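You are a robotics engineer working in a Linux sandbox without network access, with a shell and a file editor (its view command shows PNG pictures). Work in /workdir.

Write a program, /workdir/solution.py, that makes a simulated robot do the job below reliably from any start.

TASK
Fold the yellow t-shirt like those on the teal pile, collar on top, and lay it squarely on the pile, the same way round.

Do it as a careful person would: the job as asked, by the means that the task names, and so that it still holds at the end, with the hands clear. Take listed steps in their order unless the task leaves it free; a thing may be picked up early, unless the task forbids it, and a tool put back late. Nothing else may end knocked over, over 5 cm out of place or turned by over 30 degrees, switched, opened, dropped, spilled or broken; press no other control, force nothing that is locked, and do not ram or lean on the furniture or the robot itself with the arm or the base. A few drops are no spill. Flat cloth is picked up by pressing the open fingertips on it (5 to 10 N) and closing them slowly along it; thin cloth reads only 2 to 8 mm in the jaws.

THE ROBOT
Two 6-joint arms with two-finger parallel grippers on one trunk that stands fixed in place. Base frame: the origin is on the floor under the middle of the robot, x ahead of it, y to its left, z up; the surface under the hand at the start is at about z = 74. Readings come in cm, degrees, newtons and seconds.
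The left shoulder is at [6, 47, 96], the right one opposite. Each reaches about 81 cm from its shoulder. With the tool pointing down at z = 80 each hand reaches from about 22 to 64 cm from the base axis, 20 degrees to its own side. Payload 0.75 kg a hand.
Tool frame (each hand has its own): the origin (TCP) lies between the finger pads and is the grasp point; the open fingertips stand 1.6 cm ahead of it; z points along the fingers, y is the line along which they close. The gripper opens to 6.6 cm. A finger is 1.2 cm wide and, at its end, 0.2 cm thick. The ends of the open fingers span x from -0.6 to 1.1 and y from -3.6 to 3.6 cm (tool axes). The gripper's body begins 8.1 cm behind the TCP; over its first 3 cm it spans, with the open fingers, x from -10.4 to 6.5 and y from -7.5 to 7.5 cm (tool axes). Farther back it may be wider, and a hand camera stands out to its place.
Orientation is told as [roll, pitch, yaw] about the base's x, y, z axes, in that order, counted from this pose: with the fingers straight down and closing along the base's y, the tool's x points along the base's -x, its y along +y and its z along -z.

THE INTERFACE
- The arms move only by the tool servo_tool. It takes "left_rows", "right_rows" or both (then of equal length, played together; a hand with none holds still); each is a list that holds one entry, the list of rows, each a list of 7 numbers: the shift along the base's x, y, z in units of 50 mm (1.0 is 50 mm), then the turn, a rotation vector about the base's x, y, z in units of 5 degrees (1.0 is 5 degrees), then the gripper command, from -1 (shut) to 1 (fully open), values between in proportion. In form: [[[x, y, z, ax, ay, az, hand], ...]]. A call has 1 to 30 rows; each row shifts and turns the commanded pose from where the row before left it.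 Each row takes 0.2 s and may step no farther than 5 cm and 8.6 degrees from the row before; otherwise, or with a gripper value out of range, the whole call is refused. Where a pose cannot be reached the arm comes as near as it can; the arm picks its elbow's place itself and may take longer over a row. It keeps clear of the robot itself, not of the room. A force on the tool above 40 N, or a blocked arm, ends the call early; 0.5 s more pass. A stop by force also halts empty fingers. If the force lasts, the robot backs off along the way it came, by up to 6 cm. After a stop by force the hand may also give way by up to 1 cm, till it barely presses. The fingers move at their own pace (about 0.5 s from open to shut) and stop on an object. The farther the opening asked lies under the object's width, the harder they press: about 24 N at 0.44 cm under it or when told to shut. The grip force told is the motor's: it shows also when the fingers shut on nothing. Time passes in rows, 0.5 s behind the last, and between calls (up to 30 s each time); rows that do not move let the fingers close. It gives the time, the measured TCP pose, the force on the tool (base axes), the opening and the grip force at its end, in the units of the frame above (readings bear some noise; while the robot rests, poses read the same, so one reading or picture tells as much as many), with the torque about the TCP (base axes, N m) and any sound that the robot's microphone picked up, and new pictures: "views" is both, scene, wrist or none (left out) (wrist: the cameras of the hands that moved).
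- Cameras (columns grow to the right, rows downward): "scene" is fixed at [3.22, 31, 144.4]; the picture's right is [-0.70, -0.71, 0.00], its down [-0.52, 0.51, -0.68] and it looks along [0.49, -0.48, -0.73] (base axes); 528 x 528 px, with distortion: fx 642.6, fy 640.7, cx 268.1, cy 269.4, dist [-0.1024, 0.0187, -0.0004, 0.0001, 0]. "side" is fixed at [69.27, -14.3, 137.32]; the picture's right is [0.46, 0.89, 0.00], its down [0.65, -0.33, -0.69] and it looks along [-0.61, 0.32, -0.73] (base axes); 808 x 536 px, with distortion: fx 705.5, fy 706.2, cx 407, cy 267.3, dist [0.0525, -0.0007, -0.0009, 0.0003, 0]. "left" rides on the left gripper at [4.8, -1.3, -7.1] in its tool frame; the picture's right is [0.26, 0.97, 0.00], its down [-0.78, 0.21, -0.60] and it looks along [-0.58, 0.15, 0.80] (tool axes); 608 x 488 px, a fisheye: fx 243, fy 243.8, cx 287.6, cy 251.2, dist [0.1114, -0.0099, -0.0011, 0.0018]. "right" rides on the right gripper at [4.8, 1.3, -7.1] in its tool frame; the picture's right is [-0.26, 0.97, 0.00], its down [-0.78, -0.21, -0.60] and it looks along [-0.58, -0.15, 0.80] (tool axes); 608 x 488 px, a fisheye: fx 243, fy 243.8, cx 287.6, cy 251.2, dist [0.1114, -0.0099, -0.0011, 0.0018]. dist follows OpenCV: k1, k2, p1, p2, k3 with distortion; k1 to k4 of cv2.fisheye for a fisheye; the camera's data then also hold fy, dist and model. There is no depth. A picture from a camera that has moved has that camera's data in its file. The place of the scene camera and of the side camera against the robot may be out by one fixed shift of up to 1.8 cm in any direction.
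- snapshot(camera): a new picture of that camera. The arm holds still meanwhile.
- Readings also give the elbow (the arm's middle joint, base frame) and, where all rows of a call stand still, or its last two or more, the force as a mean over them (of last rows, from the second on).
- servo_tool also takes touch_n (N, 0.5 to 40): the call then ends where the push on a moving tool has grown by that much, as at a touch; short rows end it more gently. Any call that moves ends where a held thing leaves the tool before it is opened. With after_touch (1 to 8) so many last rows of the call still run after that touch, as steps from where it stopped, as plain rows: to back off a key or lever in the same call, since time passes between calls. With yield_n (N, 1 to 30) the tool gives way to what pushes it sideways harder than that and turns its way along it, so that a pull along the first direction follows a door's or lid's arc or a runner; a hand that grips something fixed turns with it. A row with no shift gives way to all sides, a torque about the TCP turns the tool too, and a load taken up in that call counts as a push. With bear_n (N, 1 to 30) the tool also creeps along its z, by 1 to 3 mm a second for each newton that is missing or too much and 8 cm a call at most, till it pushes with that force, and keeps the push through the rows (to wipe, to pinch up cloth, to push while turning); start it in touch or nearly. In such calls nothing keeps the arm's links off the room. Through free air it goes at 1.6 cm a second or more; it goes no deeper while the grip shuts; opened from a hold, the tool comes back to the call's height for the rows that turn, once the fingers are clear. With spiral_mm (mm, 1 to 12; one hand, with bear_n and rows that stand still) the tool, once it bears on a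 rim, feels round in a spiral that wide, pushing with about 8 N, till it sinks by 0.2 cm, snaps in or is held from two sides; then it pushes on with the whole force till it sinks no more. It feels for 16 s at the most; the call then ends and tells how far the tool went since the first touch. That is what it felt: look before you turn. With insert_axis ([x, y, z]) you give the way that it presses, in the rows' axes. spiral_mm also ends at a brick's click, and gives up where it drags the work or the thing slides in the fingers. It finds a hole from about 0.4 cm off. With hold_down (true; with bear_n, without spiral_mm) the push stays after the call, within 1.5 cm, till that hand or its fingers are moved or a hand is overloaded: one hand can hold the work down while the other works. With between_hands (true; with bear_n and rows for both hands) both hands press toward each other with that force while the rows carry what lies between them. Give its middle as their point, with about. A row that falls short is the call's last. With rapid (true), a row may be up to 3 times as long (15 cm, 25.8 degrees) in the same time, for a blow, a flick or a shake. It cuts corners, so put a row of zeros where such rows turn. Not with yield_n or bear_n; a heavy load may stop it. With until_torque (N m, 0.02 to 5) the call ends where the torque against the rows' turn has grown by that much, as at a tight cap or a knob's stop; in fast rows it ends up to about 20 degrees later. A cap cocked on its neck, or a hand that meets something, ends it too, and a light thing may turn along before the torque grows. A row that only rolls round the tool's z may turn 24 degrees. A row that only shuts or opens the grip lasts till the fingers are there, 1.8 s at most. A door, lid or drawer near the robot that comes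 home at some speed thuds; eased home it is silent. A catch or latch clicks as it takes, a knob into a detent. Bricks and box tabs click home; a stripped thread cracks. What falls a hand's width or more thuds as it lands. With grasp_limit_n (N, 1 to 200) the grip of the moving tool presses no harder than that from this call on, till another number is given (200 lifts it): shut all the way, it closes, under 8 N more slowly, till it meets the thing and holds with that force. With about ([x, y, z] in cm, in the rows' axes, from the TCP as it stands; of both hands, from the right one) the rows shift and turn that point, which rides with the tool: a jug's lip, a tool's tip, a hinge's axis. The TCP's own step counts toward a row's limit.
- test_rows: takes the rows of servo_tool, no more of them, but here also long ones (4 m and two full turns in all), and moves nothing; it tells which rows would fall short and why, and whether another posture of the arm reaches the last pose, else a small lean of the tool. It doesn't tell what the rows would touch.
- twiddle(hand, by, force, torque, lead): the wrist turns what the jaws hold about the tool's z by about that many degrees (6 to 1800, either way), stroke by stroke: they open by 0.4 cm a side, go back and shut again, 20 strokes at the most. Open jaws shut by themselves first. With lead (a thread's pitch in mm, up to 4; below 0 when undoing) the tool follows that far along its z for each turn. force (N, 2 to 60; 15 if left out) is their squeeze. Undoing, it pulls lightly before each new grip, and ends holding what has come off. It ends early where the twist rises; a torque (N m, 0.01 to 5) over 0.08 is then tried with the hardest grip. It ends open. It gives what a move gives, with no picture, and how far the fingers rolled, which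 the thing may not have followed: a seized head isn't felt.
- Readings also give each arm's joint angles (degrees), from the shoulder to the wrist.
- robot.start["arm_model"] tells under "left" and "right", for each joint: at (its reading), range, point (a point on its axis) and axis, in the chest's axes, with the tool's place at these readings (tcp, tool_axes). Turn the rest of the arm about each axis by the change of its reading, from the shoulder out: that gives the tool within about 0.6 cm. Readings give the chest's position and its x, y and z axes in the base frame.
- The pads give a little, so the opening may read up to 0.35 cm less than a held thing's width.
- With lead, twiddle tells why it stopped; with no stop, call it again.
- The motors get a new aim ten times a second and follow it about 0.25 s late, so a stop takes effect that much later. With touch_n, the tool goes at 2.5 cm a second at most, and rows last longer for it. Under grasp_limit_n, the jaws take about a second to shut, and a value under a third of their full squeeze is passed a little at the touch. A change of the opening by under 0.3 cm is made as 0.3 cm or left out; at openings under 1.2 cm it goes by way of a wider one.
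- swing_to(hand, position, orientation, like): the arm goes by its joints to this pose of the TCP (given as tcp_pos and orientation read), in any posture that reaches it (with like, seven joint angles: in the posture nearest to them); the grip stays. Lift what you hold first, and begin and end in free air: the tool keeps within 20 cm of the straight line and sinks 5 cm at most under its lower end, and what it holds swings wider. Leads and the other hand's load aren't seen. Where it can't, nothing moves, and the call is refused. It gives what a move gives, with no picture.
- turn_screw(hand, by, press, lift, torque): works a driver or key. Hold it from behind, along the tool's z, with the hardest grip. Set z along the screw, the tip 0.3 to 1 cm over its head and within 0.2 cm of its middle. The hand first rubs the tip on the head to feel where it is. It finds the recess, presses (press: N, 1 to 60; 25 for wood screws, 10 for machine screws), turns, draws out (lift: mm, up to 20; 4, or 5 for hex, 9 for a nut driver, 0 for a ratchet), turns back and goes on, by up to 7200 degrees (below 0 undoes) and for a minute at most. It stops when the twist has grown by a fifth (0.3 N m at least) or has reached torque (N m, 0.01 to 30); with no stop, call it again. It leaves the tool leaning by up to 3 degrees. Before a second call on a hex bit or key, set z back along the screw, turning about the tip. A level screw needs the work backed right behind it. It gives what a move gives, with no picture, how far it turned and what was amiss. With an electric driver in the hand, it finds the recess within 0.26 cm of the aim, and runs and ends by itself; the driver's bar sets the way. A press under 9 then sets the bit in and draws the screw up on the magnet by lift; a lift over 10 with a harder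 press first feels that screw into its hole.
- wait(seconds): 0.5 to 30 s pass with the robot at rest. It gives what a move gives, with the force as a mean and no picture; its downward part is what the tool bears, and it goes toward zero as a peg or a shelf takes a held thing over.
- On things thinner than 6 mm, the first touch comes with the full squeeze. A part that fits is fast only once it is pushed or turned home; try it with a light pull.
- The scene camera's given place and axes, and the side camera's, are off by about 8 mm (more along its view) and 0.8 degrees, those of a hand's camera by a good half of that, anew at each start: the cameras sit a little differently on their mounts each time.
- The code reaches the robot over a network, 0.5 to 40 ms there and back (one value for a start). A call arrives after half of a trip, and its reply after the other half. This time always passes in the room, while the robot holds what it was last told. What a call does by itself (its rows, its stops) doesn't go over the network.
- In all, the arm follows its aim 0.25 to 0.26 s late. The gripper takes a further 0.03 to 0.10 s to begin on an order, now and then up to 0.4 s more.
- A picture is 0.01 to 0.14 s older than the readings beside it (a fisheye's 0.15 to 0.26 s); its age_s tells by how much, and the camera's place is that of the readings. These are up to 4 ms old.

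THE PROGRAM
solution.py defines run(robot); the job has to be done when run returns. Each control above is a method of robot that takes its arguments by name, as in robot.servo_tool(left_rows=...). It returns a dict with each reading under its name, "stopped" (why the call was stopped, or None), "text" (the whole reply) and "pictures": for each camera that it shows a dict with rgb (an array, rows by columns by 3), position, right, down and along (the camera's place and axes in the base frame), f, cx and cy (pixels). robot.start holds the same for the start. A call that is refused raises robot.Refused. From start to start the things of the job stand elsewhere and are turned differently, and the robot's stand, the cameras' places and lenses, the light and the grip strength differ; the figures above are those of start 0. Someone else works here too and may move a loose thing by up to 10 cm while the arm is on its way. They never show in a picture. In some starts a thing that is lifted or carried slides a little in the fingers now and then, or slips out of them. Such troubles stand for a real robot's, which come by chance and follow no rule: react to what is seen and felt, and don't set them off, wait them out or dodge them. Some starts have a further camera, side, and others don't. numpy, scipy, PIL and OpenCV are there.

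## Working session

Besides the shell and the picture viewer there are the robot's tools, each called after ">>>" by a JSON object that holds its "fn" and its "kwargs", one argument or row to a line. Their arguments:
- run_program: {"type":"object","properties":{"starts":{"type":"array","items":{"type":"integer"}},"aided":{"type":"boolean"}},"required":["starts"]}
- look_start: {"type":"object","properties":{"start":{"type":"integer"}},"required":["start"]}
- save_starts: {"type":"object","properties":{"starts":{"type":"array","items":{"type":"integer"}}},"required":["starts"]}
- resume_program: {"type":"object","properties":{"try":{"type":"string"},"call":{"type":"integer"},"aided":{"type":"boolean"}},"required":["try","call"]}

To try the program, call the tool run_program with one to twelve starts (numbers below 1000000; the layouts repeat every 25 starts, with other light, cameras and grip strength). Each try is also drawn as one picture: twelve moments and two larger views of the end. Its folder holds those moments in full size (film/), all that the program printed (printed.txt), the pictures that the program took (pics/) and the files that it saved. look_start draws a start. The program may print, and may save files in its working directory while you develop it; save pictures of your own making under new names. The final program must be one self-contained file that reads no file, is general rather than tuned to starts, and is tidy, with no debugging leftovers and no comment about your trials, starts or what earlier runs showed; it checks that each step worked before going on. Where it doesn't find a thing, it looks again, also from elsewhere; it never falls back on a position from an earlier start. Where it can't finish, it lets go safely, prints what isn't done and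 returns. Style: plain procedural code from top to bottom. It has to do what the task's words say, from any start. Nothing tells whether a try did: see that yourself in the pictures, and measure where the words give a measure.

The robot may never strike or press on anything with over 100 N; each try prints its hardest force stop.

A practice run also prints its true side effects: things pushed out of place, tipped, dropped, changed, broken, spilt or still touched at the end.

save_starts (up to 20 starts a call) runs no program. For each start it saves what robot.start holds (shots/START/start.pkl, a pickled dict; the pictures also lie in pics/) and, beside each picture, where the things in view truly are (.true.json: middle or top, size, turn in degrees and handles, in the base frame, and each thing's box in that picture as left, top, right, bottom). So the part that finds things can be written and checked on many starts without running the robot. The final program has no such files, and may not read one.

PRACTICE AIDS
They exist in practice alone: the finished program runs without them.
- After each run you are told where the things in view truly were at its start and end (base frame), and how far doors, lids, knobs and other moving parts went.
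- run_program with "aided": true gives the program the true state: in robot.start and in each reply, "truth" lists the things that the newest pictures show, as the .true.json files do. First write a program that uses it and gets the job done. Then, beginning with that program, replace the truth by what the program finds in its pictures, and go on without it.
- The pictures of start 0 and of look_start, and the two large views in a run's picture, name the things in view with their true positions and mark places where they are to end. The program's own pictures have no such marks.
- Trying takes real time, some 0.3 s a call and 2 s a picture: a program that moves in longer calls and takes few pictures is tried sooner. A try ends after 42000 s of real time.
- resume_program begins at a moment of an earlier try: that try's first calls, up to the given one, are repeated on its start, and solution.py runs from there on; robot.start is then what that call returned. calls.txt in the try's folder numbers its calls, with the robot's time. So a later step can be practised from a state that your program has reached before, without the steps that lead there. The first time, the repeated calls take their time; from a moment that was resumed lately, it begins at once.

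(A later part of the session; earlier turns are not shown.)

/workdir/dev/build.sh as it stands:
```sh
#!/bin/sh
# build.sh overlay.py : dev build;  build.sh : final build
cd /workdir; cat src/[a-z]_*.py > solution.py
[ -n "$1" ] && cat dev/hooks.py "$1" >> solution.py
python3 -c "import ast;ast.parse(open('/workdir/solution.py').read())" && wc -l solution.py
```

```bash
cd /workdir && cat src/d_pile.py; cat dev/hooks.py; cat dev/rep.sh
```

```text
# ---------------------------------------------------------------- the folded shirt

WAITING = np.array([53.5, 3.0, 50.0])       # the frame in which the folded shirt waits for the pile
MEETING = np.array([37.0, -23.0, 30.0])     # and one for the pile, at which both hands can draw the shirt onto it


def locate_packet(rig, views, level, guess):
    """The box of the folded yellow shirt, which lies on a level and is turned about as a guessed box is."""
    patch = patch_of(rig, views, 'yellow', level + PACKET_EDGE)
    if patch is None:
        return None
    points, grain = edge_points(rig, views, 'yellow', level + PACKET_EDGE)
    angle = guess['frame'][2] + (cv2.minAreaRect(patch.astype(np.float32))[2] - guess['frame'][2] + 45) % 90 - 45
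    fits = [fit_box(points, grain, rectangle, [*patch.mean(axis=0), a], guess['size']) for a in (guess['frame'][2], angle)]
    return min(fits, key=lambda fit: fit['miss'])


def look_at_packet(rig, guess):
    """The box of the folded shirt on the table, as both hands see it."""
    x, y = guess['frame'][:2]
    for height in (97, 104, 104):
        rest(rig)
        views = [view for ahead, heading in ((-8, 0), (4, -25)) for view in look_from(rig, {
            hand: np.array([np.clip(x + ahead, 30, 58), y + side * 13, height, side * heading, 0, 0, FULL_OPENING])
            for hand, side in SIDE.items()})]
        packet = locate_packet(rig, views, TABLE, guess)
        if packet and np.linalg.norm(packet['frame'][:2] - [x, y]) < 8:
            return packet
        x, y = packet['frame'][:2] if packet else (44, 0)
    raise RuntimeError('the folded shirt was not found')


def press_and_draw(rig, paths):
    """Press shut fingers on the cloth and draw it along over the table."""
    move(rig, {hand: [changed(path[0], z=CLEAR)] for hand, path in paths.items()})
    press_down(rig, {hand: path[0] for hand, path in paths.items()}, 4)
    settle(rig, paths)
    follow(rig, {hand: [changed(place, z=rig[hand]['place'][2]) for place in path[1:]] for hand, path in paths.items()},
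           2.0, bear_n=4, insert_axis=[0, 0, -1])
    settle(rig, paths)
    lift_hands(rig)


def turn_round(rig, packet):
    """Turn and shift the folded shirt to its waiting place, with a hand pressed on either side of its middle."""
    for _ in range(3):
        frames = np.linspace(packet['frame'], WAITING, 20)
        middle = frames[:, 2].mean()
        spot = 8.2 * direction(np.clip(82 - middle, -33, 33))
        press_and_draw(rig, {hand: [np.array([*to_table(frame, side * spot), CLOTH + 0.6, frame[2] - middle - side * 40, 0, 0, 0])
                                    for frame in frames] for hand, side in SIDE.items()})
        packet = look_at_packet(rig, {**packet, 'frame': WAITING})
        if is_near(packet['frame'], WAITING, 4, 15):
            return packet
    raise RuntimeError('the folded shirt could not be turned round')


def is_near(frame, goal, distance, angle):
    return np.hypot(np.linalg.norm(frame[:2] - goal[:2]) / distance, (frame[2] - goal[2]) / angle) < 1


# ---------------------------------------------------------------- sliding the pile

GYRATION = 8.2                 # mean distance of the pile's underside from its middle
STAND = 19.0                   # the robot's stand ends here


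def make_stroke(start, end, size):
    """The even arc on which the two open fingers, set against one side, push the pile from one frame to another.

    Its strain is under 1 if the fingers neither slide along that side nor come near its end.
    """
    angle, chord = end[2] - start[2] + 1e-3, end[:2] - start[:2]
    length = np.linalg.norm(chord) / np.sinc(angle / 360) + 1e-3
    slant = bearing(chord) - start[2] - angle / 2
    way = (90 * round(slant / 90) + 90) % 360 - 90
    slant = np.radians((slant - way + 180) % 360 - 180)
    depth, width = size[::-1] / 2 if way % 180 else size / 2
    offset = -(depth * np.sin(slant) + GYRATION ** 2 * np.radians(angle) / length) / np.cos(slant)
    shares = np.linspace(0, 1, int(length / 2 + abs(angle) / 6) + 2)
    chords = length * shares * np.sinc(shares * angle / 360)
    frames = np.c_[start[:2] + (chords * direction(bearing(chord) - (1 - shares) * angle / 2)).T, start[2] + shares * angle]
    headings = frames[:, 2] + way
    tips = frames[:, :2] + (np.clip(offset, 4.7 - width, width - 4.7) * direction(headings + 90)
                            - (depth + 0.2) * direction(headings)).T
    return {'frames': frames, 'tips': tips, 'headings': headings, 'length': length + abs(angle) / 6,
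            'strain': max(abs(slant) / 0.45, abs(offset) / (width - 2.5))}


def stroke_cost(rig, stroke, size, obstacle):
    """How long and how doubtful a stroke is: strained, near the stand or an obstacle, or hard to reach."""
    frames, tips = stroke['frames'], np.r_[stroke['tips'], [stroke['tips'][0] - 3 * direction(stroke['headings'][0])]]
    nearest = frames[:, 0] - np.abs(direction(frames[:, 2])).T @ size / 2
    faults = [min(STAND + 1, nearest[0]) - nearest.min(), STAND + 8 - tips[:, 0].min(),
              np.linalg.norm(tips - rig['right']['points'][1, :2], axis=1).max() - 54, 10 * (stroke['strain'] - 1)]
    if obstacle:
        rim = np.r_[rectangle(size), (rectangle(size) + np.roll(rectangle(size), 1, axis=0)) / 2]
        points = np.concatenate([tips] + [to_table(frame, rim) for frame in frames])
        faults.append(2 - beyond(rectangle(obstacle['size']), to_frame(obstacle['frame'], points)).min())
    return 15 + stroke['length'] + 30 * stroke['strain'] + 40 * np.maximum(faults, 0).sum()


def next_stroke(rig, pile, goal, leeway, obstacle):
    """The first stroke of the best way, in one stroke or two, to bring the pile within a leeway of a goal."""
    def cost(*frames):
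        strokes = [make_stroke(a, b, pile['size']) for a, b in zip((pile['frame'], *frames), frames)]
        miss = np.linalg.norm((frames[-1] - goal) / leeway)
        return sum(stroke_cost(rig, stroke, pile['size'], obstacle) for stroke in strokes) + 60 * miss ** 2

    chance = np.random.default_rng(0)
    ends = goal + chance.normal(0, 0.3, (2000, 3)) * leeway
    stops = chance.uniform(np.minimum(pile['frame'], goal) - [6, 6, 25], np.maximum(pile['frame'], goal) + [8, 6, 25], (2000, 3))
    ways = [(end,) for end in ends[:300]] + list(zip(stops, (ends + goal) / 2))
    return make_stroke(pile['frame'], min(ways, key=lambda way: cost(*way))[0], pile['size'])


def push_along(rig, stroke):
    """Push the pile by its lowest shirt with the right hand, back first where the wrist would not turn so far."""
    twists = stroke['headings'] - bearing((stroke['tips'] - rig['right']['points'][1, :2]).T)
    about = 180 * np.sign(twists[0]) if np.abs(twists).max() > 155 else 0
    path = [np.array([*tip, TABLE + 1.1, heading - about, -20 if about else 20, 0, FULL_OPENING])
            for tip, heading in zip(stroke['tips'], stroke['headings'])]
    before, after = (path[end] - np.r_[3 * direction(stroke['headings'][end]), np.zeros(5)] for end in (0, -1))
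    move(rig, {'right': [changed(before, z=CLEAR + 2), changed(before, z=PILE_TOP)]})
    follow(rig, {'right': [before, *path, path[-1], after, changed(after, z=CLEAR + 2)]}, 2.0)


def look_at_pile(rig, pile):
    """Bring the pile's frame up to date; once the yellow shirt covers the pile, by way of that."""
    if 'load' not in pile:
        frame = locate_pile(rig, pile['frame'][:2])['frame']
        pile['frame'] = np.r_[frame[:2], pile['frame'][2] + (frame[2] - pile['frame'][2] + 90) % 180 - 90]
        return
    for _ in range(3):
        load = locate_packet(rig, look_over(rig, pile['frame'][:2]), PILE_TOP, pile)
        if load:
            angle = load['frame'][2] - pile['load'][2]
            pile['frame'] = np.r_[to_table(np.r_[load['frame'][:2], angle], -pile['load'][:2]), angle]
            return
    raise RuntimeError('the pile was lost from sight')


def slide_pile(rig, pile, goal, leeway, obstacle=None):
    """Push the pile, with a look after each stroke, until it is within a leeway (cm, degrees) of a goal."""
    for _ in range(8):
        if is_near(pile['frame'], goal, *leeway):
            return
        stroke = next_stroke(rig, pile, goal, np.r_[leeway[0], leeway], obstacle)
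        push_along(rig, stroke)
        pile['frame'] = stroke['frames'][-1]
        look_at_pile(rig, pile)
    raise RuntimeError('the pile could not be slid to its place')


# ---------------------------------------------------------------- onto the pile

def fold_corner_grips(packet):
    """The grips at both ends of the fold."""
    frame, grips = packet['frame'], {}
    for hand, side in SIDE.items():
        inset, down = TUNE['corner_inset'], TUNE['corner_down']
        point = to_table(frame, [down - packet['size'][0] / 2, side * (packet['size'][1] / 2 - inset)])
        edges = [(frame[2] + 180, down), (frame[2] + side * 90, inset), (frame[2] + 180, down)]
        heading = frame[2] + (TUNE['corner'] - 180 if side > 0 else -TUNE['corner'])
        grips[hand] = make_grip(point, edges, heading, 15 * (side > 0), TUNE['corner_opening'], -1, CLOTH + 0.5)
    return grips


def draw_onto_pile(rig, packet, pile):
    """Take the folded shirt by the ends of its fold and draw it up onto the pile."""
    for _ in range(3):
        grips = fold_corner_grips(packet)
        rest(rig)
        if take_hold(rig, grips, to_table(packet['frame'], rectangle(packet['size']))):
            break
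        packet = look_at_packet(rig, packet)
    else:
        raise RuntimeError('the shirt did not stay where it was seen')
    paths = {}
    for hand, side in SIDE.items():
        held = to_frame(packet['frame'], grips[hand]['point']) + [0, side * 0.5]
        heading = grips[hand]['heading'] + pile['frame'][2] - packet['frame'][2]
        stations = ((26, 1.5), (22, TUNE['climb'] - 1), (15, TUNE['climb']), (8, TUNE['climb']), (2, 3), (-TUNE['lag'], 1.8))
        paths[hand] = [np.array([*to_table(pile['frame'], held + [ahead, 0]), PILE_TOP + height, heading,
                                 grips[hand]['lean'], 0, 0]) for ahead, height in stations]
    carry(rig, paths, 2.0)
    let_go(rig, {hand: TUNE['corner_push'] * direction(pile['frame'][2] + side * (90 + TUNE['corner']))
                 for hand, side in SIDE.items()})
    load = locate_packet(rig, look_over(rig, pile['frame'][:2]), PILE_TOP, {**packet, 'frame': pile['frame']})
    if load is None:
        raise RuntimeError('the shirt was not seen on the pile')
    pile['load'] = np.r_[to_frame(pile['frame'], load['frame'][:2]), load['frame'][2] - pile['frame'][2]]
    return load


# ---------------------------------------------------------------- the job

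def do_job(rig, pile):
    shirt, views = survey(rig)
    patch = patch_of(rig, views, 'teal', PILE_EDGE)
    pile.update(locate_pile(rig, REST['right'][:2] if patch is None else patch.mean(axis=0)))
    fold_sides(rig, shirt, pile)
    fold_in_half(rig, shirt)
    guess = {'frame': np.r_[to_table(shirt['frame'], [9, 0]), shirt['frame'][2] + 180], 'size': pile['size']}
    packet = turn_round(rig, look_at_packet(rig, guess))
    look_at_pile(rig, pile)
    pile['home'] = pile['frame'].copy()
    slide_pile(rig, pile, MEETING, (3.5, 15), packet)
    draw_onto_pile(rig, packet, pile)


def run(robot):
    rig = {'robot': robot, 'now': robot.start, **{hand: make_arm(robot.start, hand) for hand in HANDS}}
    pile = {}
    try:
        do_job(rig, pile)
    except (RuntimeError, robot.Refused) as trouble:
        print('The shirt is not folded and laid on the pile:', trouble)
        let_go(rig, {hand: np.zeros(2) for hand in HANDS if rig[hand]['place'][2] < CLEAR})
    if 'home' in pile:
        nearest = pile['home'][0] - np.abs(direction(pile['home'][2])) @ pile['size'] / 2
        slide_pile(rig, pile, pile['home'] + [np.clip(STAND + 1 - nearest, 0, 1.5), 0, 0], (2.4, 14))
    rest(rig)


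# ======== DEV HOOKS ========
import os, time, pickle, glob, sys
np.set_printoptions(precision=2, suppress=True, linewidth=200)
T0 = time.time(); CALLS = [0]
def variant(): return int(os.getcwd().split('start')[-1].split('_')[0])
def log(*a):
    with open('log.txt', 'a') as f: print(*a, file=f)
class Spy:
    def __init__(s, robot): s.r = robot; s.start = robot.start; s.Refused = robot.Refused; s.truth = robot.start.get('truth')
    def __getattr__(s, n):
        f = getattr(s.r, n)
        def g(**k):
            CALLS[0] += 1; r = f(**k)
            if r.get('pictures') and r.get('truth'): s.truth = r['truth']
            return r
        return g
_play = play; _follow = follow
def report(rig, hands, o=''):
    r = rig['now']
    for h in hands:
        pl = rig[h]['place']
        log(f"#{CALLS[0]} t={r['time']:.1f} real={time.time()-T0:.0f} {h[0]} {np.round(pl,1)} d={np.round(fingertips(rig,h)-pl[:3],1)} F={r[h+'_ft_force']} o={r[h+'_opening']} g={r[h+'_grip_force']} {o}")
def play(rig, rows, **o):
    n = _play(rig, rows, **o); r = rig['now']
    if o: report(rig, rows, 'bear')
    odd = [l for l in r['text'].split('\n') if not l.startswith(('time', 'left_', 'right_', 'chest', 'truth')) and 'allow a turn' not in l]
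    if odd or r['stopped']: log('   TEXT', CALLS[0], n, r['stopped'], ' / '.join(odd)[:260])
    return n
def follow(rig, paths, pace, **o):
    n = _follow(rig, paths, pace, **o); report(rig, paths); return n
def save(rig, name, **extra):
    pickle.dump(dict(rig={k: v for k, v in rig.items() if k != 'robot'}, call=CALLS[0], **extra), open(name + '.pkl', 'wb')); log('SAVED', name, 'call', CALLS[0])
def restore(robot, folder, name):
    d = pickle.load(open(f'/workdir/runs/{folder}/{name}.pkl', 'rb')); rig = d['rig']; rig['robot'] = Spy(robot); CALLS[0] = d['call']; return rig, d
def watch(rig, tag=''):
    r = rig['robot'].snapshot(camera='scene')
    for t in r.get('truth') or []:
        if 'yellow' in t['name']: log('  truth', tag, CALLS[0], {k: v for k, v in t.items() if k not in ('box', 'name', 'corners')})
    log('  teal', [(t['centre'][:2], (t['yaw'] + 180) % 180 - 90) for t in r.get('truth') or [] if 'teal' in t['name']])
def top_view(rig, views, name, z=CLOTH, xr=(12, 75), yr=(-62, 42), s=10, polys=()):
    xs = xr[1] - (np.arange(int((xr[1]-xr[0])*s))+.5)/s; ys = yr[1] - (np.arange(int((yr[1]-yr[0])*s))+.5)/s
    G = np.stack(np.meshgrid(xs, ys, [z], indexing='ij'), -1)[:, :, 0]; acc = np.zeros(G.shape); W = np.zeros(G.shape[:2]) + 1e-30
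    for v in views:
        px = pixels_of(rig, v, G); o = camera_pose(rig, v)[0]; d = np.linalg.norm(G - o, axis=2)
        ok = cv2.erode(cv2.morphologyEx((v['yellow'] | v['wood'] | v['teal']).astype(np.uint8), cv2.MORPH_CLOSE, np.ones((7, 7), np.uint8)), np.ones((5, 5), np.uint8))
        w = (cv2.remap(ok, px, None, cv2.INTER_NEAREST) + 1e-9) * ((o[2]-z) / d / d * 20) ** 12
        acc += w[..., None] * cv2.remap(np.ascontiguousarray(v['picture']['rgb']), px, None, cv2.INTER_CUBIC); W += w
    im = np.ascontiguousarray((acc / W[..., None]).clip(0, 255).astype(np.uint8)[..., ::-1])
    for x in range(int(np.ceil(xr[0]/10))*10, int(xr[1])+1, 10):
        for y in range(int(np.ceil(yr[0]/10))*10, int(yr[1])+1, 10): cv2.drawMarker(im, (int((yr[1]-y)*s), int((xr[1]-x)*s)), (255, 0, 0), 0, 7)
        cv2.putText(im, str(x), (2, int((xr[1]-x)*s)), 0, .45, (255, 0, 0), 1)
    for y in range(int(np.ceil(yr[0]/10))*10, int(yr[1])+1, 10): cv2.putText(im, str(y), (int((yr[1]-y)*s), 12), 0, .45, (255, 0, 0), 1)
    for P in polys: cv2.polylines(im, [np.round(np.c_[(yr[1]-P[:, 1])*s, (xr[1]-P[:, 0])*s]).astype(np.int32)], True, (0, 0, 255), 1)
    cv2.imwrite(name + '.png', im); return im
import json
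def runno(): return int(os.getcwd().split('/')[-1].split('_')[0])
def true_pile():
    for cam in ('scene', 'right', 'side'):
        try: t = json.load(open(f'/workdir/shots/{variant() % 25}/pics/000_{cam}.true.json'))['things']
        except FileNotFoundError: continue
        for a in t:
            if 'teal' in a['name'] and a['centre'][2] > 76: return np.array([*a['centre'][:2], (a['yaw'] + 180) % 180 - 90])
COUNT = {}
def nth(name):
    COUNT[name] = COUNT.get(name, 0) + 1; return f'{name}{COUNT[name]}'
_relocate = relocate; _pinch = pinch; _locate_packet = locate_packet; _locate_pile = locate_pile; _slide = slide_shirt; _carry = carry
_locate_shirt = locate_shirt; _lies = lies_as_seen; _push = push_along; _survey = survey; _run = run
def locate_shirt(*a):
    r = _locate_shirt(*a); log('fit miss', round(r[2], 1)); return r
def lies_as_seen(rig, views, outline, height):
    points, grain = edge_points(rig, views, 'yellow', height); near = grain < 0.22
    ok = _lies(rig, views, outline, height); log('LIES', ok, near.sum(), np.percentile(np.abs(beyond(outline, points[near])), [50, 60, 80]) if near.any() else ''); return ok
def push_along(rig, stroke):
    log('STROKE', stroke['frames'][0], stroke['frames'][-1], round(stroke['strain'], 2), stroke['tips'][0], round(stroke['headings'][0])); _push(rig, stroke)
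def relocate(rig, shirt):
    views = _relocate(rig, shirt); name = nth('top%d_' % len(shirt['folds']))
    top_view(rig, views, name, xr=(14, 70), yr=(-20, 18) if len(shirt['folds']) == 2 else (-34, 34), s=12, z=CLOTH + .2 * len(shirt['folds']), polys=[shirt['outline']])
    log('FIT', name, shirt['frame'], shirt['folds']); save(rig, name, shirt=shirt, views=views, pile=dict(PILE)); return views
def pinch(rig, places, points):
    _pinch(rig, places, points); log('HELD', {h: (rig['now'][h + '_opening'], np.round(points[h], 1).tolist()) for h in places})
def peek(rig, tag, hands=()):
    for cam in ('side', 'scene', *hands):
        try: im = rig['robot'].snapshot(camera=cam)['pictures'][cam]['rgb']
        except rig['robot'].Refused: continue
        cv2.imwrite(f'peek_{tag}_{cam}.jpg', np.ascontiguousarray(im[..., ::-1]))
def carry(rig, paths, pace):
    _carry(rig, paths, pace)
    if len(SHIRT['folds']) == 2 and PEEK: peek(rig, nth('carry'), paths)
PEEK = False
def slide_shirt(rig, shirt, goal):
    log('SLIDE', shirt['frame'], goal); _slide(rig, shirt, goal)
PILE = {}
def locate_pile(rig, spot):
    p = _locate_pile(rig, spot); PILE.update(p); log('PILE', p, 'true', true_pile()); watch(rig); return p
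def locate_packet(rig, views, level, guess):
    p = _locate_packet(rig, views, level, guess); name = nth('packet' if level == TABLE else 'end')
    if p is None: log('PACKET none'); return p
    c = np.round(p['frame'][:2]); first = name == 'end1'
    log('PACKET', name, p, *(['rel', to_frame(PILE['frame'], p['frame'][:2]), round(p['frame'][2] - PILE['frame'][2], 1)] if first else []))
    top_view(rig, views, name, xr=(c[0] - 18, c[0] + 18), yr=(c[1] - 18, c[1] + 18), s=12, z=level + PACKET_EDGE, polys=[to_table(PILE['frame'], rectangle([22.9, 18.9]))] if first else [to_table(p['frame'], rectangle(p['size']))])
    save(rig, name, views=views, packet=p, pile=dict(PILE), shirt=SHIRT); watch(rig, name); return p
SHIRT = {}
def survey(rig):
    shirt, views = _survey(rig); SHIRT.update(shirt); log('calib', shirt['frame']); return SHIRT, views
V = {}
def run(robot):
    import builtins
    TUNE.update(V.get(variant(), {}))
    globals()['print'] = lambda *a, **k: builtins.print(*a, **k) if k else (builtins.print(*a), log('TROUBLE', *a))
    _run(Spy(robot))
#!/bin/bash
# rep.sh run starts... : short log + montages /tmp/strips.png /tmp/packets.png
cd /workdir; r=$1; shift
for s in "$@"; do echo "== $s $(grep -E '^HELD' runs/${r}_start$s/log.txt | sed -E "s/, \[[^]]*\]\)//g; s/HELD |'|\(|eft|ight|: //g" | tr '\n' ' ')"; grep -E "TROUBLE|PACKET|stopped in|out of reach|leant" runs/${r}_start$s/log.txt | sed -E "s/array|np.float64|'|[{}()]//g; s/(miss: [0-9]\.[0-9]{2})[0-9]*/\1/; s/ +/ /g" | cut -c1-150 | uniq | head -9; done
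python3 - "$r" "$@" <<'PY'
import sys, cv2, numpy as np, glob
r=sys.argv[1]; S=sys.argv[2:]; n=len(S); w=min(1600//n,330)
def row(name,h):
    out=[]
    for s in S:
        f=sorted(glob.glob(f'runs/{r}_start{s}/{name}'))
        im=cv2.imread(f[0 if 'top2' in name else -1]) if f else None
        im=np.zeros((h,w,3),np.uint8) if im is None else cv2.resize(im[24:630,24:432] if 'top2' in name else im[18:-18,18:-18],(w,h),interpolation=cv2.INTER_AREA)
        cv2.putText(im,s,(3,h-6),0,.6,(0,0,255),2); out.append(im)
    return np.hstack(out)
cv2.imwrite('/tmp/rep.png',np.vstack([row('top2_*.png',int(w*606/408)),row('packet*.png',w),row('end*.png',w)]))
PY
```

```bash
cd /workdir && dev/build.sh dev/e17.py && cp -r src dev/src_027
```

```text
1171 solution.py
```

>>> {"fn": "run_program", "kwargs": {
  "starts": [21,20,4,3,15,19],
  "aided": true
}}

```text
start 21: the program crashed; ended at 118 s after 108 calls; force stops 0; side effects: none; picture: runs/027_start21/film.png
truly, at the start (base frame, cm): yellow t-shirt middle [43.9, 4.4, 74.2], its own corners (two of the hem, then the upper outer ends) [[19.0, -9.5, 74.2], [22.8, 23.6, 74.2], [58.2, 28.2, 74.3], [52.4, -22.0, 74.3]], the middle of its top edge [64.1, 2.1, 74.2], 100% lying open; folded teal t-shirt middle [35.8, -42.1, 77.1], turned -80.0 degrees; folded teal t-shirt middle [37.2, -42.0, 75.0], turned -82.0 degrees
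truly, at the end (base frame, cm): yellow t-shirt middle [42.6, -2.8, 74.8], its own corners (two of the hem, then the upper outer ends) [[22.6, -2.8, 75.0], [20.9, 2.3, 75.9], [55.1, -7.7, 75.7], [52.8, 0.9, 75.7]], the middle of its top edge [62.4, -2.5, 74.2], 51% lying open; folded teal t-shirt middle [35.8, -42.1, 77.1], turned -80.0 degrees; folded teal t-shirt middle [37.2, -42.0, 75.0], turned -82.0 degrees
The shirt is not folded and laid on the pile: the shirt did not stay where it was seen
Traceback (most recent call last):
  File "solution.py", line 1051, in run
    do_job(rig, pile)
    ~~~~~~^^^^^^^^^^^
  File "solution.py", line 1038, in do_job
    fold_in_half(rig, shirt)
    ~~~~~~~~~~~~^^^^^^^^^^^^
  File "solution.py", line 816, in fold_in_half
    raise RuntimeError('the shirt did not stay where it was seen')
RuntimeError: the shirt did not stay where it was seen

During handling of the above exception, another exception occurred:

Traceback (most recent call last):
  File "solution.py", line 1170, in run
    _run(Spy(robot))
    ~~~~^^^^^^^^^^^^
  File "solution.py", line 1054, in run
    let_go(rig, {hand: np.zeros(2) for hand in HANDS if rig[hand]['place'][2] < CLEAR})
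    ~~~~~~^^^^^^^^^^^^^^^^^^^^^^^^^^^^^^^^^^^^^^^^^^^^^^^^^^^^^^^^^^^^^^^^^^^^^^^^^^^^^
  File "solution.py", line 678, in let_go
    if follow(rig, paths, 3) < 4:
       ~~~~~~^^^^^^^^^^^^^^^
  File "solution.py", line 1090, in follow
    n = _follow(rig, paths, pace, **o); report(rig, paths); return n
  File "solution.py", line 172, in follow
    sizes = np.maximum(np.linalg.norm(legs[..., :3], axis=2) / pace, np.linalg.norm(legs[..., 3:6], axis=2) / 7.5)
                       ~~~~~~~~~~~~~~^^^^^^^^^^^^^^^^^^^^^^^
numpy.exceptions.AxisError: axis 2 is out of bounds for array of dimension 1

start 20: the program ran to its end; ended at 241 s after 167 calls; force stops 0; side effects: none; picture: runs/027_start20/film.png
truly, at the start (base frame, cm): yellow t-shirt middle [43.5, 4.5, 74.2], its own corners (two of the hem, then the upper outer ends) [[20.2, -11.9, 74.2], [20.5, 21.4, 74.2], [55.3, 29.6, 74.3], [54.7, -20.9, 74.3]], the middle of its top edge [63.8, 4.3, 74.2], 100% lying open
truly, at the end (base frame, cm): yellow t-shirt middle [48.7, -40.3, 79.2], its own corners (two of the hem, then the upper outer ends) [[57.1, -33.9, 78.9], [60.9, -40.1, 79.5], [46.9, -37.9, 78.6], [53.4, -43.9, 79.6]], the middle of its top edge [58.2, -36.9, 78.7], 29% lying open; folded teal t-shirt middle [49.4, -39.9, 77.1], turned -68.0 degrees; folded teal t-shirt middle [50.9, -39.2, 75.0], turned -70.0 degrees

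start 4: the program ran to its end; ended at 250 s after 175 calls; force stops 0; side effects: none; picture: runs/027_start4/film.png
truly, at the start (base frame, cm): yellow t-shirt middle [42.1, 5.8, 74.2], its own corners (two of the hem, then the upper outer ends) [[18.8, -10.7, 74.2], [19.1, 22.6, 74.2], [53.8, 30.9, 74.3], [53.4, -19.5, 74.3]], the middle of its top edge [62.4, 5.6, 74.2], 100% lying open; folded teal t-shirt middle [35.4, -31.5, 77.1], turned -99.0 degrees; folded teal t-shirt middle [36.3, -33.0, 75.0], turned -101.0 degrees
truly, at the end (base frame, cm): yellow t-shirt middle [34.6, -31.9, 79.3], its own corners (two of the hem, then the upper outer ends) [[46.6, -30.1, 78.9], [46.7, -37.0, 79.4], [33.1, -28.2, 78.6], [34.3, -38.0, 79.6]], the middle of its top edge [43.2, -33.2, 79.3], 30% lying open; folded teal t-shirt middle [35.5, -30.9, 77.1], turned -92.0 degrees; folded teal t-shirt middle [37.3, -30.8, 75.0], turned -91.0 degrees

start 3: the program ran to its end; ended at 240 s after 168 calls; force stops 0; side effects: none; picture: runs/027_start3/film.png
truly, at the start (base frame, cm): yellow t-shirt middle [42.7, 1.3, 74.2], its own corners (two of the hem, then the upper outer ends) [[19.2, -14.9, 74.2], [19.9, 18.4, 74.2], [54.7, 26.3, 74.3], [53.7, -24.2, 74.3]], the middle of its top edge [63.0, 0.9, 74.2], 100% lying open; folded teal t-shirt middle [42.5, -36.6, 77.1], turned -91.0 degrees; folded teal t-shirt middle [43.6, -37.5, 75.0], turned -94.0 degrees
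truly, at the end (base frame, cm): yellow t-shirt middle [40.3, -36.0, 79.3], its own corners (two of the hem, then the upper outer ends) [[52.3, -31.1, 80.5], [52.1, -40.6, 79.9], [42.4, -31.7, 78.7], [41.0, -39.1, 79.2]], the middle of its top edge [49.0, -34.3, 79.2], 30% lying open; folded teal t-shirt middle [42.4, -36.0, 77.1], turned -92.0 degrees; folded teal t-shirt middle [43.7, -36.3, 75.0], turned -93.0 degrees

start 15: the program ran to its end; ended at 261 s after 183 calls; force stops 0; side effects: none; picture: runs/027_start15/film.png
truly, at the start (base frame, cm): yellow t-shirt middle [42.1, -0.4, 74.2], its own corners (two of the hem, then the upper outer ends) [[20.0, -18.4, 74.2], [18.0, 14.9, 74.2], [52.1, 25.5, 74.3], [55.1, -24.9, 74.3]], the middle of its top edge [62.4, 0.8, 74.2], 100% lying open; folded teal t-shirt middle [36.6, -46.7, 77.1], turned -110.0 degrees; folded teal t-shirt middle [37.2, -47.5, 75.0], turned -112.0 degrees
truly, at the end (base frame, cm): yellow t-shirt middle [34.6, -45.7, 79.3], its own corners (two of the hem, then the upper outer ends) [[47.9, -45.7, 80.1], [45.2, -50.2, 79.6], [36.4, -41.4, 79.5], [34.0, -48.8, 78.7]], the middle of its top edge [43.2, -47.5, 79.5], 29% lying open; folded teal t-shirt middle [36.4, -46.5, 77.1], turned -108.0 degrees; folded teal t-shirt middle [38.1, -46.7, 75.0], turned -112.0 degrees

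start 19: the program ran to its end; ended at 302 s after 207 calls; force stops 0; side effects: none; picture: runs/027_start19/film.png
truly, at the start (base frame, cm): yellow t-shirt middle [43.1, 13.5, 74.2], its own corners (two of the hem, then the upper outer ends) [[21.9, -5.6, 74.2], [18.3, 27.5, 74.2], [51.7, 39.8, 74.3], [57.3, -10.4, 74.3]], the middle of its top edge [63.3, 15.7, 74.2], 100% lying open; folded teal t-shirt middle [35.7, -31.8, 77.1], turned -55.0 degrees; folded teal t-shirt middle [36.9, -32.2, 75.0], turned -58.0 degrees
truly, at the end (base frame, cm): yellow t-shirt middle [37.1, -32.8, 79.2], its own corners (two of the hem, then the upper outer ends) [[46.1, -26.5, 78.8], [49.4, -33.6, 80.0], [36.6, -28.3, 78.8], [40.5, -37.1, 79.6]], the middle of its top edge [45.5, -28.8, 78.7], 29% lying open; folded teal t-shirt middle [37.0, -30.9, 77.1], turned -59.0 degrees; folded teal t-shirt middle [38.0, -30.7, 75.0], turned -60.0 degrees
```

```bash
cd /workdir && dev/rep.sh 027 21 20 4 3 15 19; grep -h LIES runs/027_start21/log.txt
```

```text
== 21 {r0.3, l0.25} {l0.41, r0.21} 
TROUBLE The shirt is not folded and laid on the pile: the shirt did not stay where it was seen
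== 20 {r0.3, l0.26} {l0.3, r0.18} {l0.33, r0.26} {l0.3, r0.3} 
PACKET packet1 frame: [ 33.18, -3.03, 179.63], size: [20.98, 19.85], miss: 1.03
PACKET packet2 frame: [52.64, 3.02, 49.97], size: [21.08, 18.95], miss: 1.72
PACKET end1 frame: [ 37.74, -23.05, 37.12], size: [21.45, 19.19], miss: 0.53 rel [-0.59 -0.14] 1.3
PACKET end2 frame: [ 49.35, -40.11, 22.57], size: [21.41, 19.09], miss: 0.49
== 4 {r0.31, l0.27} {l0.23, r0.0} {r0.2} {l0.16, r0.12} {l0.2, r0.31} 
PACKET packet1 frame: [ 32.1 , -1.91, 187.77], size: [21.79, 18.73], miss: 2.02
PACKET packet2 frame: [53.33, 2.73, 50.94], size: [21.36, 18.75], miss: 1.86
PACKET end1 frame: [ 36.17, -24.09, 32.65], size: [22.55, 19.31], miss: 0.98 rel [ 0.05 -0.93] -0.3
PACKET end2 frame: [ 37.08, -31.39, -3.81], size: [22.58, 19.14], miss: 1.16
== 3 {r0.25, l0.29} {l0.32, r0.22} {l0.36, r0.25} {l0.47, r0.36} 
PACKET packet1 frame: [ 32.63, -3.17, 179.05], size: [21.48, 20.59], miss: 1.34
PACKET packet2 frame: [53.5 , 2.47, 49.37], size: [21.56, 19.34], miss: 1.44
PACKET end1 frame: [ 37.78, -22.98, 37.37], size: [22.8 , 20.25], miss: 1.16 rel [-0.61 0.12] 1.9
PACKET end2 frame: [ 41.05, -36.07, -0. ], size: [22.72, 19.75], miss: 1.00
== 15 {l0.38, r0.19} {r0.42, l0.23} {l0.42, r0.38} {l0.42, r0.42} 
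PACKET packet1 frame: [ 31.68, 2.71, 180.99], size: [22.1 , 20.16], miss: 1.58
PACKET packet2 frame: [53.52, 2.75, 56.15], size: [22.02, 19.46], miss: 1.19
PACKET end1 frame: [ 34.65, -24.4 , 38.73], size: [23.11, 20.01], miss: 0.98 rel [-0.55 0.44] 4.2
PACKET end2 frame: [ 36.53, -46.56, -15.35], size: [22.87, 19.76], miss: 0.81
== 19 {r0.41, l0.35} {l0.3, r0.23} {l0.23, r0.44} {l0.16, r0.41} 
PACKET packet1 frame: [ 32.82, -2.61, 180.75], size: [21.01, 20.05], miss: 0.84
PACKET packet2 frame: [53.06, 2.82, 50.82], size: [20.91, 19.8 ], miss: 0.93
 TEXT 183 1 None left hand out of reach, approached as far as the arm can: row 1 row 1: the arm would meet the robots body; short by 0.5 cm and 1.0 de
 TEXT 184 1 stopped in row 2 left hand: the arm was blocked hand on the robots body; the commanded pose is now the measured one left hand out of reach
 TEXT 185 1 None left hand out of reach, approached as far as the arm can: row 1 row 1: the arm would meet the robots body; short by 0.6 cm and 1.0 de
 TEXT 186 1 None left hand out of reach, approached as far as the arm can: row 1 row 1: the arm would meet the robots body; short by 0.5 cm and 2.0 de
PACKET end1 frame: [ 34.73, -25.44, 23.57], size: [22.44, 19.39], miss: 0.86 rel [-0.01 -1.74] -9.6
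PACKET end2 frame: [ 38.9 , -32.08, 23.35], size: [22.38, 19.33], miss: 0.86
LIES True 232 [0.08 0.09 0.12]
LIES True 252 [0.12 0.15 0.21]
LIES False 184 [1.23 1.35 1.94]
LIES False 198 [1.48 1.65 3.85]
LIES False 210 [1.28 1.46 2.01]
```

View /tmp/rep.png

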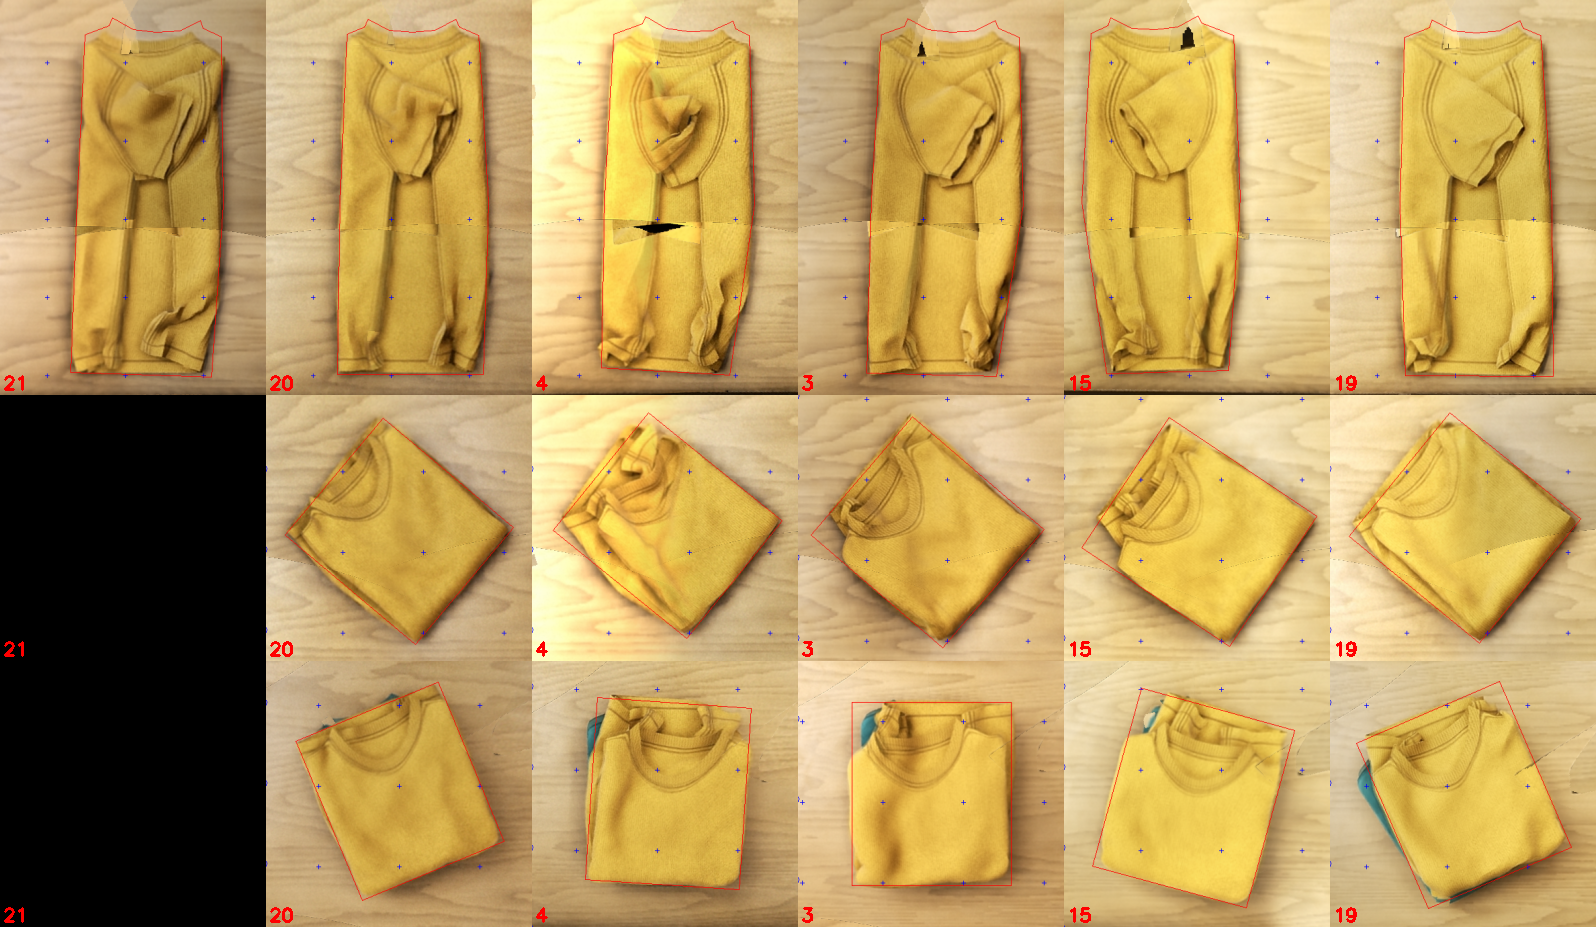

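```bash
cd /workdir; ls runs/027_start15 runs/027_start15/film; sed -n '/packet2/,$p' runs/027_start19/log.txt | cut -c1-210 | head -80
```

```text
runs/027_start15:
calls.txt
end1.pkl
end1.png
end2.pkl
end2.png
film
film.png
log.txt
packet1.pkl
packet1.png
packet2.pkl
packet2.png
pics
printed.txt
solution.py
top0_1.pkl
top0_1.png
top0_2.pkl
top0_2.png
top1_1.pkl
top1_1.png
top1_2.pkl
top1_2.png
top2_1.pkl
top2_1.png

runs/027_start15/film:
00_0s.png
01_22s.png
02_37s.png
03_60s.png
04_76s.png
05_100s.png
06_120s.png
07_142s.png
08_167s.png
09_204s.png
10_229s.png
11_261s.png
PACKET packet2 {'frame': array([53.06,  2.82, 50.82]), 'size': array([20.91, 19.8 ]), 'miss': np.float64(0.931801399808132)}
SAVED packet2 call 131
  truth packet2 132 {'centre': [51.8, 1.7, 75.1], 'top_z': 77.4, 'own_corners': [[56.2, 10.6, 74.6], [63.0, 5.7, 75.5], [48.8, 5.1, 74.7], [56.8, -1.0, 75.6]], 'lies_open': 0.28, 'neck': [58.9, 8.7, 74.6]}
  teal [([35.7, -31.8], 35.0), ([36.9, -32.2], 32.0)]
#133 t=168.9 real=1106 l [36.  23.  95.   0.   0.   0.   6.6] d=[ 0.  -0.3  1.2] F=[5.2, -3.7, 0.6] o=6.6 g=0.1 
#134 t=171.8 real=1108 r [ 33.5 -31.6  98.    0.   -5.    0.    6.6] d=[0.2 0.  0.8] F=[4.4, 2.4, 0.9] o=6.6 g=0.0 
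#136 t=174.6 real=1111 r [ 35.5 -28.8  98.  -70.   -5.    0.    6.6] d=[-0.1  0.1  0.1] F=[-3.5, -2.9, -1.6] o=6.6 g=0.0 
#138 t=176.9 real=1113 r [  38.4  -29.3   98.  -130.    -5.     0.     6.6] d=[0.1 0.  0. ] F=[-3.6, -1.3, -1.8] o=6.6 g=0.1 
PILE {'frame': array([ 36.66, -31.66,  35.47]), 'size': array([23.1, 18.9]), 'miss': np.float64(0.6619642579244197)} true [ 35.7 -31.8  35. ]
  truth  140 {'centre': [51.8, 1.7, 75.1], 'top_z': 77.4, 'own_corners': [[56.2, 10.6, 74.6], [63.0, 5.7, 75.5], [48.8, 5.1, 74.7], [56.8, -1.0, 75.6]], 'lies_open': 0.28, 'neck': [58.9, 8.7, 74.6]}
  teal [([35.7, -31.8], 35.0), ([36.9, -32.2], 32.0)]
STROKE [ 36.66 -31.66  35.47] [ 35.5  -23.2   29.91] 0.97 [ 38.   -42.56] 125
#142 t=186.7 real=1122 r [ 39.7 -45.   78.2 125.5  20.    0.    6.6] d=[-0.2  0.1 -0.3] F=[1.3, -0.1, 2.2] o=6.6 g=0.0 
#143 t=191.2 real=1128 r [ 37.3 -36.8  89.  119.9  20.    0.    6.6] d=[ 0.1 -0.3  0.2] F=[0.0, 0.5, -4.0] o=6.6 g=0.3 
#144 t=191.9 real=1128 l [36.  23.  95.   0.   0.   0.   6.6] d=[0.1 0.1 0.2] F=[0.8, -1.5, 2.8] o=6.6 g=0.0 
#145 t=196.1 real=1131 r [ 32.5 -23.2  98.    0.   -5.    0.    6.6] d=[ 0.1 -0.  -0.1] F=[-4.4, -4.1, -1.6] o=6.6 g=0.1 
#147 t=198.8 real=1134 r [ 34.5 -20.4  98.  -70.   -5.    0.    6.6] d=[-0.1  0.2 -0.2] F=[-2.5, -3.9, -0.3] o=6.6 g=0.0 
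#149 t=201.2 real=1138 r [  37.4  -20.9   98.  -130.    -5.     0.     6.6] d=[0.2 0.  0.1] F=[-4.3, -3.2, -1.2] o=6.6 g=0.0 
PILE {'frame': array([ 32.71, -24.6 ,  34.61]), 'size': array([23.18, 18.89]), 'miss': np.float64(0.6420339048882455)} true [ 35.7 -31.8  35. ]
  truth  151 {'centre': [51.8, 1.7, 75.1], 'top_z': 77.4, 'own_corners': [[56.2, 10.6, 74.6], [63.0, 5.7, 75.5], [48.8, 5.1, 74.7], [56.8, -1.0, 75.6]], 'lies_open': 0.28, 'neck': [58.9, 8.7, 74.6]}
  teal [([32.0, -24.8], 34.0), ([33.1, -25.1], 32.0)]
STROKE [ 32.71 -24.6   34.61] [ 36.68 -30.04  11.42] 0.51 [ 28.82 -15.56] -55
#152 t=205.6 real=1143 r [ 27.1 -13.1  78.2 -55.4  20.    0.    6.6] d=[-0.3  0.  -0.1] F=[1.0, 0.8, 1.4] o=6.6 g=0.0 
#153 t=210.5 real=1150 r [ 36.1 -17.3  89.  -78.6  20.    0.    6.6] d=[-0.1  0.1 -0.1] F=[0.1, 0.5, -3.2] o=6.6 g=0.0 
#154 t=211.3 real=1150 l [36.  23.  95.   0.   0.   0.   6.6] d=[0.1 0.1 0. ] F=[0.3, -0.6, 2.1] o=6.6 g=0.1 
#155 t=214.2 real=1153 r [ 33.7 -30.   98.    0.   -5.    0.    6.6] d=[ 0.3 -0.1  0.6] F=[-0.3, -0.2, -2.7] o=6.6 g=0.1 
#157 t=216.9 real=1156 r [ 35.7 -27.2  98.  -70.   -5.    0.    6.6] d=[ 0.1  0.1 -0.3] F=[-3.7, -2.2, -1.3] o=6.6 g=0.0 
#159 t=219.3 real=1158 r [  38.6  -27.7   98.  -130.    -5.     0.     6.6] d=[ 0.1 -0.1 -0.2] F=[-3.4, -2.4, -0.5] o=6.6 g=0.1 
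PILE {'frame': array([ 35.04, -30.02,   9.76]), 'size': array([23.14, 18.95]), 'miss': np.float64(0.6173409714752248)} true [ 35.7 -31.8  35. ]
  truth  161 {'centre': [51.8, 1.7, 75.1], 'top_z': 77.4, 'own_corners': [[56.2, 10.6, 74.6], [63.0, 5.7, 75.5], [48.8, 5.1, 74.7], [56.8, -1.0, 75.6]], 'lies_open': 0.28, 'neck': [58.9, 8.7, 74.6]}
  teal [([34.2, -30.2], 8.0), ([35.6, -29.6], 8.0)]
STROKE [ 35.04 -30.02   9.76] [ 35.72 -22.79  29.83] 0.97 [ 35.82 -39.68] 100
#163 t=228.4 real=1168 r [ 36.3 -42.6  78.2  99.8  20.    0.    6.6] d=[-0.1 -0.1  0. ] F=[1.1, 0.0, 1.7] o=6.6 g=0.1 
#164 t=233.1 real=1174 r [ 41.3 -34.2  89.  119.8  20.    0.    6.6] d=[ 0.1  0.1 -0.5] F=[0.4, 0.3, -2.8] o=6.6 g=0.1 
#165 t=233.8 real=1174 l [36.  23.  95.   0.   0.   0.   6.6] d=[ 0. -0.  0.] F=[0.9, -0.1, 1.8] o=6.6 g=0.2 
#166 t=238.0 real=1177 r [ 32.7 -22.8  98.    0.   -5.    0.    6.6] d=[-0.1  0.   0.3] F=[-4.5, -4.0, -1.7] o=6.6 g=0.0 
#168 t=240.7 real=1180 r [ 34.7 -20.   98.  -70.   -5.    0.    6.6] d=[ 0.2  0.1 -0.2] F=[-4.3, -3.5, -1.0] o=6.6 g=0.0 
#170 t=243.1 real=1183 r [  37.6  -20.5   98.  -130.    -5.     0.     6.6] d=[0.1 0.  0. ] F=[-3.8, -3.3, -1.4] o=6.6 g=0.1 
PILE {'frame': array([ 33.78, -23.98,  33.14]), 'size': array([23.3, 18.9]), 'miss': np.float64(0.5781105178909544)} true [ 35.7 -31.8  35. ]
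  truth  172 {'centre': [51.8, 1.7, 75.1], 'top_z': 77.4, 'own_corners': [[56.2, 10.6, 74.6], [63.0, 5.7, 75.5], [48.8, 5.1, 74.7], [56.8, -1.0, 75.6]], 'lies_open': 0.28, 'neck': [58.9, 8.7, 74.6]}
  teal [([32.9, -24.3], 32.0), ([33.9, -24.1], 31.0)]
#173 t=247.4 real=1188 l [36.  23.  95.   0.   0.   0.   6.6] d=[ 0.  -0.  -0.1] F=[1.2, -1.8, 1.9] o=6.6 g=0.1 
#173 t=247.4 real=1188 r [ 36.  -23.   95.    0.    0.    0.    6.6] d=[-0.3 -0.2 -0. ] F=[5.5, 4.0, 0.2] o=6.6 g=0.1 
#174 t=250.6 real=1190 l [ 39.9   1.1  89.  -84.2  15.    0.    6.6] d=[ 0.   0.1 -0.4] F=[-5.9, 6.6, -0.8] o=6.6 g=0.0 
#174 t=250.6 real=1190 r [ 54.  -10.4  89.    5.8   7.5   0.    6.6] d=[-0.3 -0.2 -0.9] F=[-6.8, -5.5, -0.2] o=6.6 g=0.1 
LIES True 185 [0.13 0.17 0.25]
#177 t=252.0 real=1197 l [ 39.8   1.1  76.7 -84.2  15.    0.    4.3] d=[-0.1  0.   0.1] F=[2.1, -1.3, 1.5] o=4.3 g=0.1 
#177 t=252.0 real=1197 r [ 53.5 -10.5  76.7   5.8   7.5   0.    4.3] d=[-0.   0.1  0.3] F=[2.3, 0.6, 1.8] o=4.3 g=0.0 
#178 t=252.9 real=1211 l [ 39.8   1.1  74.9 -84.2  15.    0.    4.3] d=[ 0.2 -0.4  0.6] F=[-5.5, 6.5, 9.0] o=4.3 g=0.0 
#178 t=252.9 real=1211 r [ 53.5 -10.5  74.9   5.8   7.5   0.    4.3] d=[0.2 0.3 0.4] F=[2.7, 0.7, 2.0] o=4.3 g=0.1 
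#179 t=254.4 real=1240 l [ 39.8   1.1  74.9 -84.2  15.    0.    4.3] d=[ 0.2 -0.4  0.7] F=[-5.6, 6.3, 8.9] o=4.3 g=0.0 bear
#179 t=254.4 real=1240 r [ 53.5 -10.5  74.9   5.8   7.5   0.    4.3] d=[0.4 0.5 0.1] F=[-1.3, -1.4, 7.4] o=4.3 g=0.1 bear
#180 t=256.3 real=1287 l [ 39.8   1.1  74.9 -84.2  15.    0.    4.3] d=[ 2.3 -0.5  0.5] F=[-7.1, 6.1, 9.3] o=0.16 g=32.3 bear
#180 t=256.3 real=1287 r [ 53.5 -10.5  74.9   5.8   7.5   0.    4.3] d=[0.6 2.2 0.1] F=[-7.9, -9.3, 8.5] o=0.44 g=32.4 bear
#181 t=257.3 real=1314 l [ 42.2   0.6  78.  -84.2  15.    0.    0. ] d=[-0.2  0.9 -1.7] F=[-0.5, 0.3, -3.5] o=0.16 g=32.3 
#181 t=257.3 real=1314 r [53.6 -8.4 78.   5.8  7.5  0.   0. ] d=[-0.8  0.2 -1.5] F=[7.5, 6.3, -3.4] o=0.41 g=32.0 
HELD {'left': (0.16, [42.2, 1.0]), 'right': (0.41, [53.6, -8.1])}
#182 t=262.6 real=1442 l [  21.4  -22.7   80.  -101.9   15.     0.     0. ] d=[ 0.4 -0.   0.6] F=[1.4, -2.2, 1.9] o=0.16 g=32.1 
#182 t=262.6 real=1442 r [ 30.  -35.7  80.  -11.9   0.    0.    0. ] d=[0.  0.1 1.2] F=[4.3, 2.6, -2.6] o=0.41 g=32.4 
   TEXT 183 1 None left hand out of reach, approached as far as the arm can: row 1 (row 1: the arm would meet the robot's body; short by 0.5 cm and 1.0 degrees)
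   TEXT 184 1 stopped in row 2 (left hand): the arm was blocked (hand on the robot's body); the commanded pose is now the measured one left hand out of reach, approached as far as the arm can: row 1 (row 1: the
#184 t=264.6 real=1470 l [  22.3  -22.4   80.  -101.9   15.     0.     2.6] d=[0. 0. 0.] F=[4.3, -6.7, 1.3] o=2.55 g=0.2 
#184 t=264.6 real=1470 r [ 29.6 -36.6  79.7 -11.9   0.    0.    2.6] d=[0. 0. 0.] F=[-2.9, -1.6, -0.8] o=2.58 g=0.0 
   TEXT 185 1 None left hand out of reach, approached as far as the arm can: row 1 (row 1: the arm would meet the robot's body; short by 0.6 cm and 1.0 degrees) / stops so far: 1
   TEXT 186 1 None left hand out of reach, approached as far as the arm can: row 1 (row 1: the arm would meet the robot's body; short by 0.5 cm and 2.0 degrees) / stops so far: 1
   TEXT 187 22 None stops so far: 1
#187 t=271.0 real=1548 l [36.  23.  95.   0.   0.   0.   6.6] d=[-0.9 -0.7 -0.3] F=[4.7, -3.9, -0.4] o=6.6 g=0.0 
   TEXT 188 11 None stops so far: 1
#188 t=273.7 real=1564 r [ 36.  -23.   95.    0.    0.    0.    6.6] d=[-0.7 -0.4 -0.7] F=[-3.7, -3.3, -1.4] o=6.55 g=0.1 
   TEXT 189 1 None stops so far: 1
#189 t=274.4 real=1565 l [36.  23.  95.   0.   0.   0.   6.6] d=[ 0.1  0.1 -0. ] F=[0.2, 0.2, -3.7] o=6.6 g=0.1 
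   TEXT 190 3 None stops so far: 1
#190 t=275.5 real=1566 r [ 30.8 -24.   98.    0.   -5.    0.    6.6] d=[ 0.1  0.1 -0.2] F=[4.7, 3.2, 0.6] o=6.55 g=0.1 
   TEXT 192 11 None stops so far: 1
#192 t=278.3 real=1568 r [ 32.8 -21.2  98.  -70.   -5.    0.    6.6] d=[ 0.3  0.2 -0. ] F=[-4.0, -2.9, -2.0] o=6.55 g=0.1 
   TEXT 194 9 None stops so far: 1
#194 t=280.7 real=1571 r [  35.7  -21.7   98.  -130.    -5.     0.     6.6] d=[ 0.1 -0.1 -0. ] F=[-2.8, -2.6, -0.7] o=6.55 g=0.1 
PACKET end1 {'frame': array([ 34.73, -25.44,  23.57]), 'size': array([22.44, 19.39]), 'miss': np.float64(0.8621820911629562)} rel [-0.01 -1.74] -9.6
SAVED end1 call 195
  truth end1 196 {'centre': [33.0, -26.2, 79.2], 'top_z': 81.8, 'own_corners': [[41.9, -19.8, 78.8], [45.3, -26.8, 80.0], [32.5, -21.7, 78.8], [36.5, -30.5, 79.6]], 'lies_open': 0.28, 'neck': [41.4, -22.1, 78.7
```

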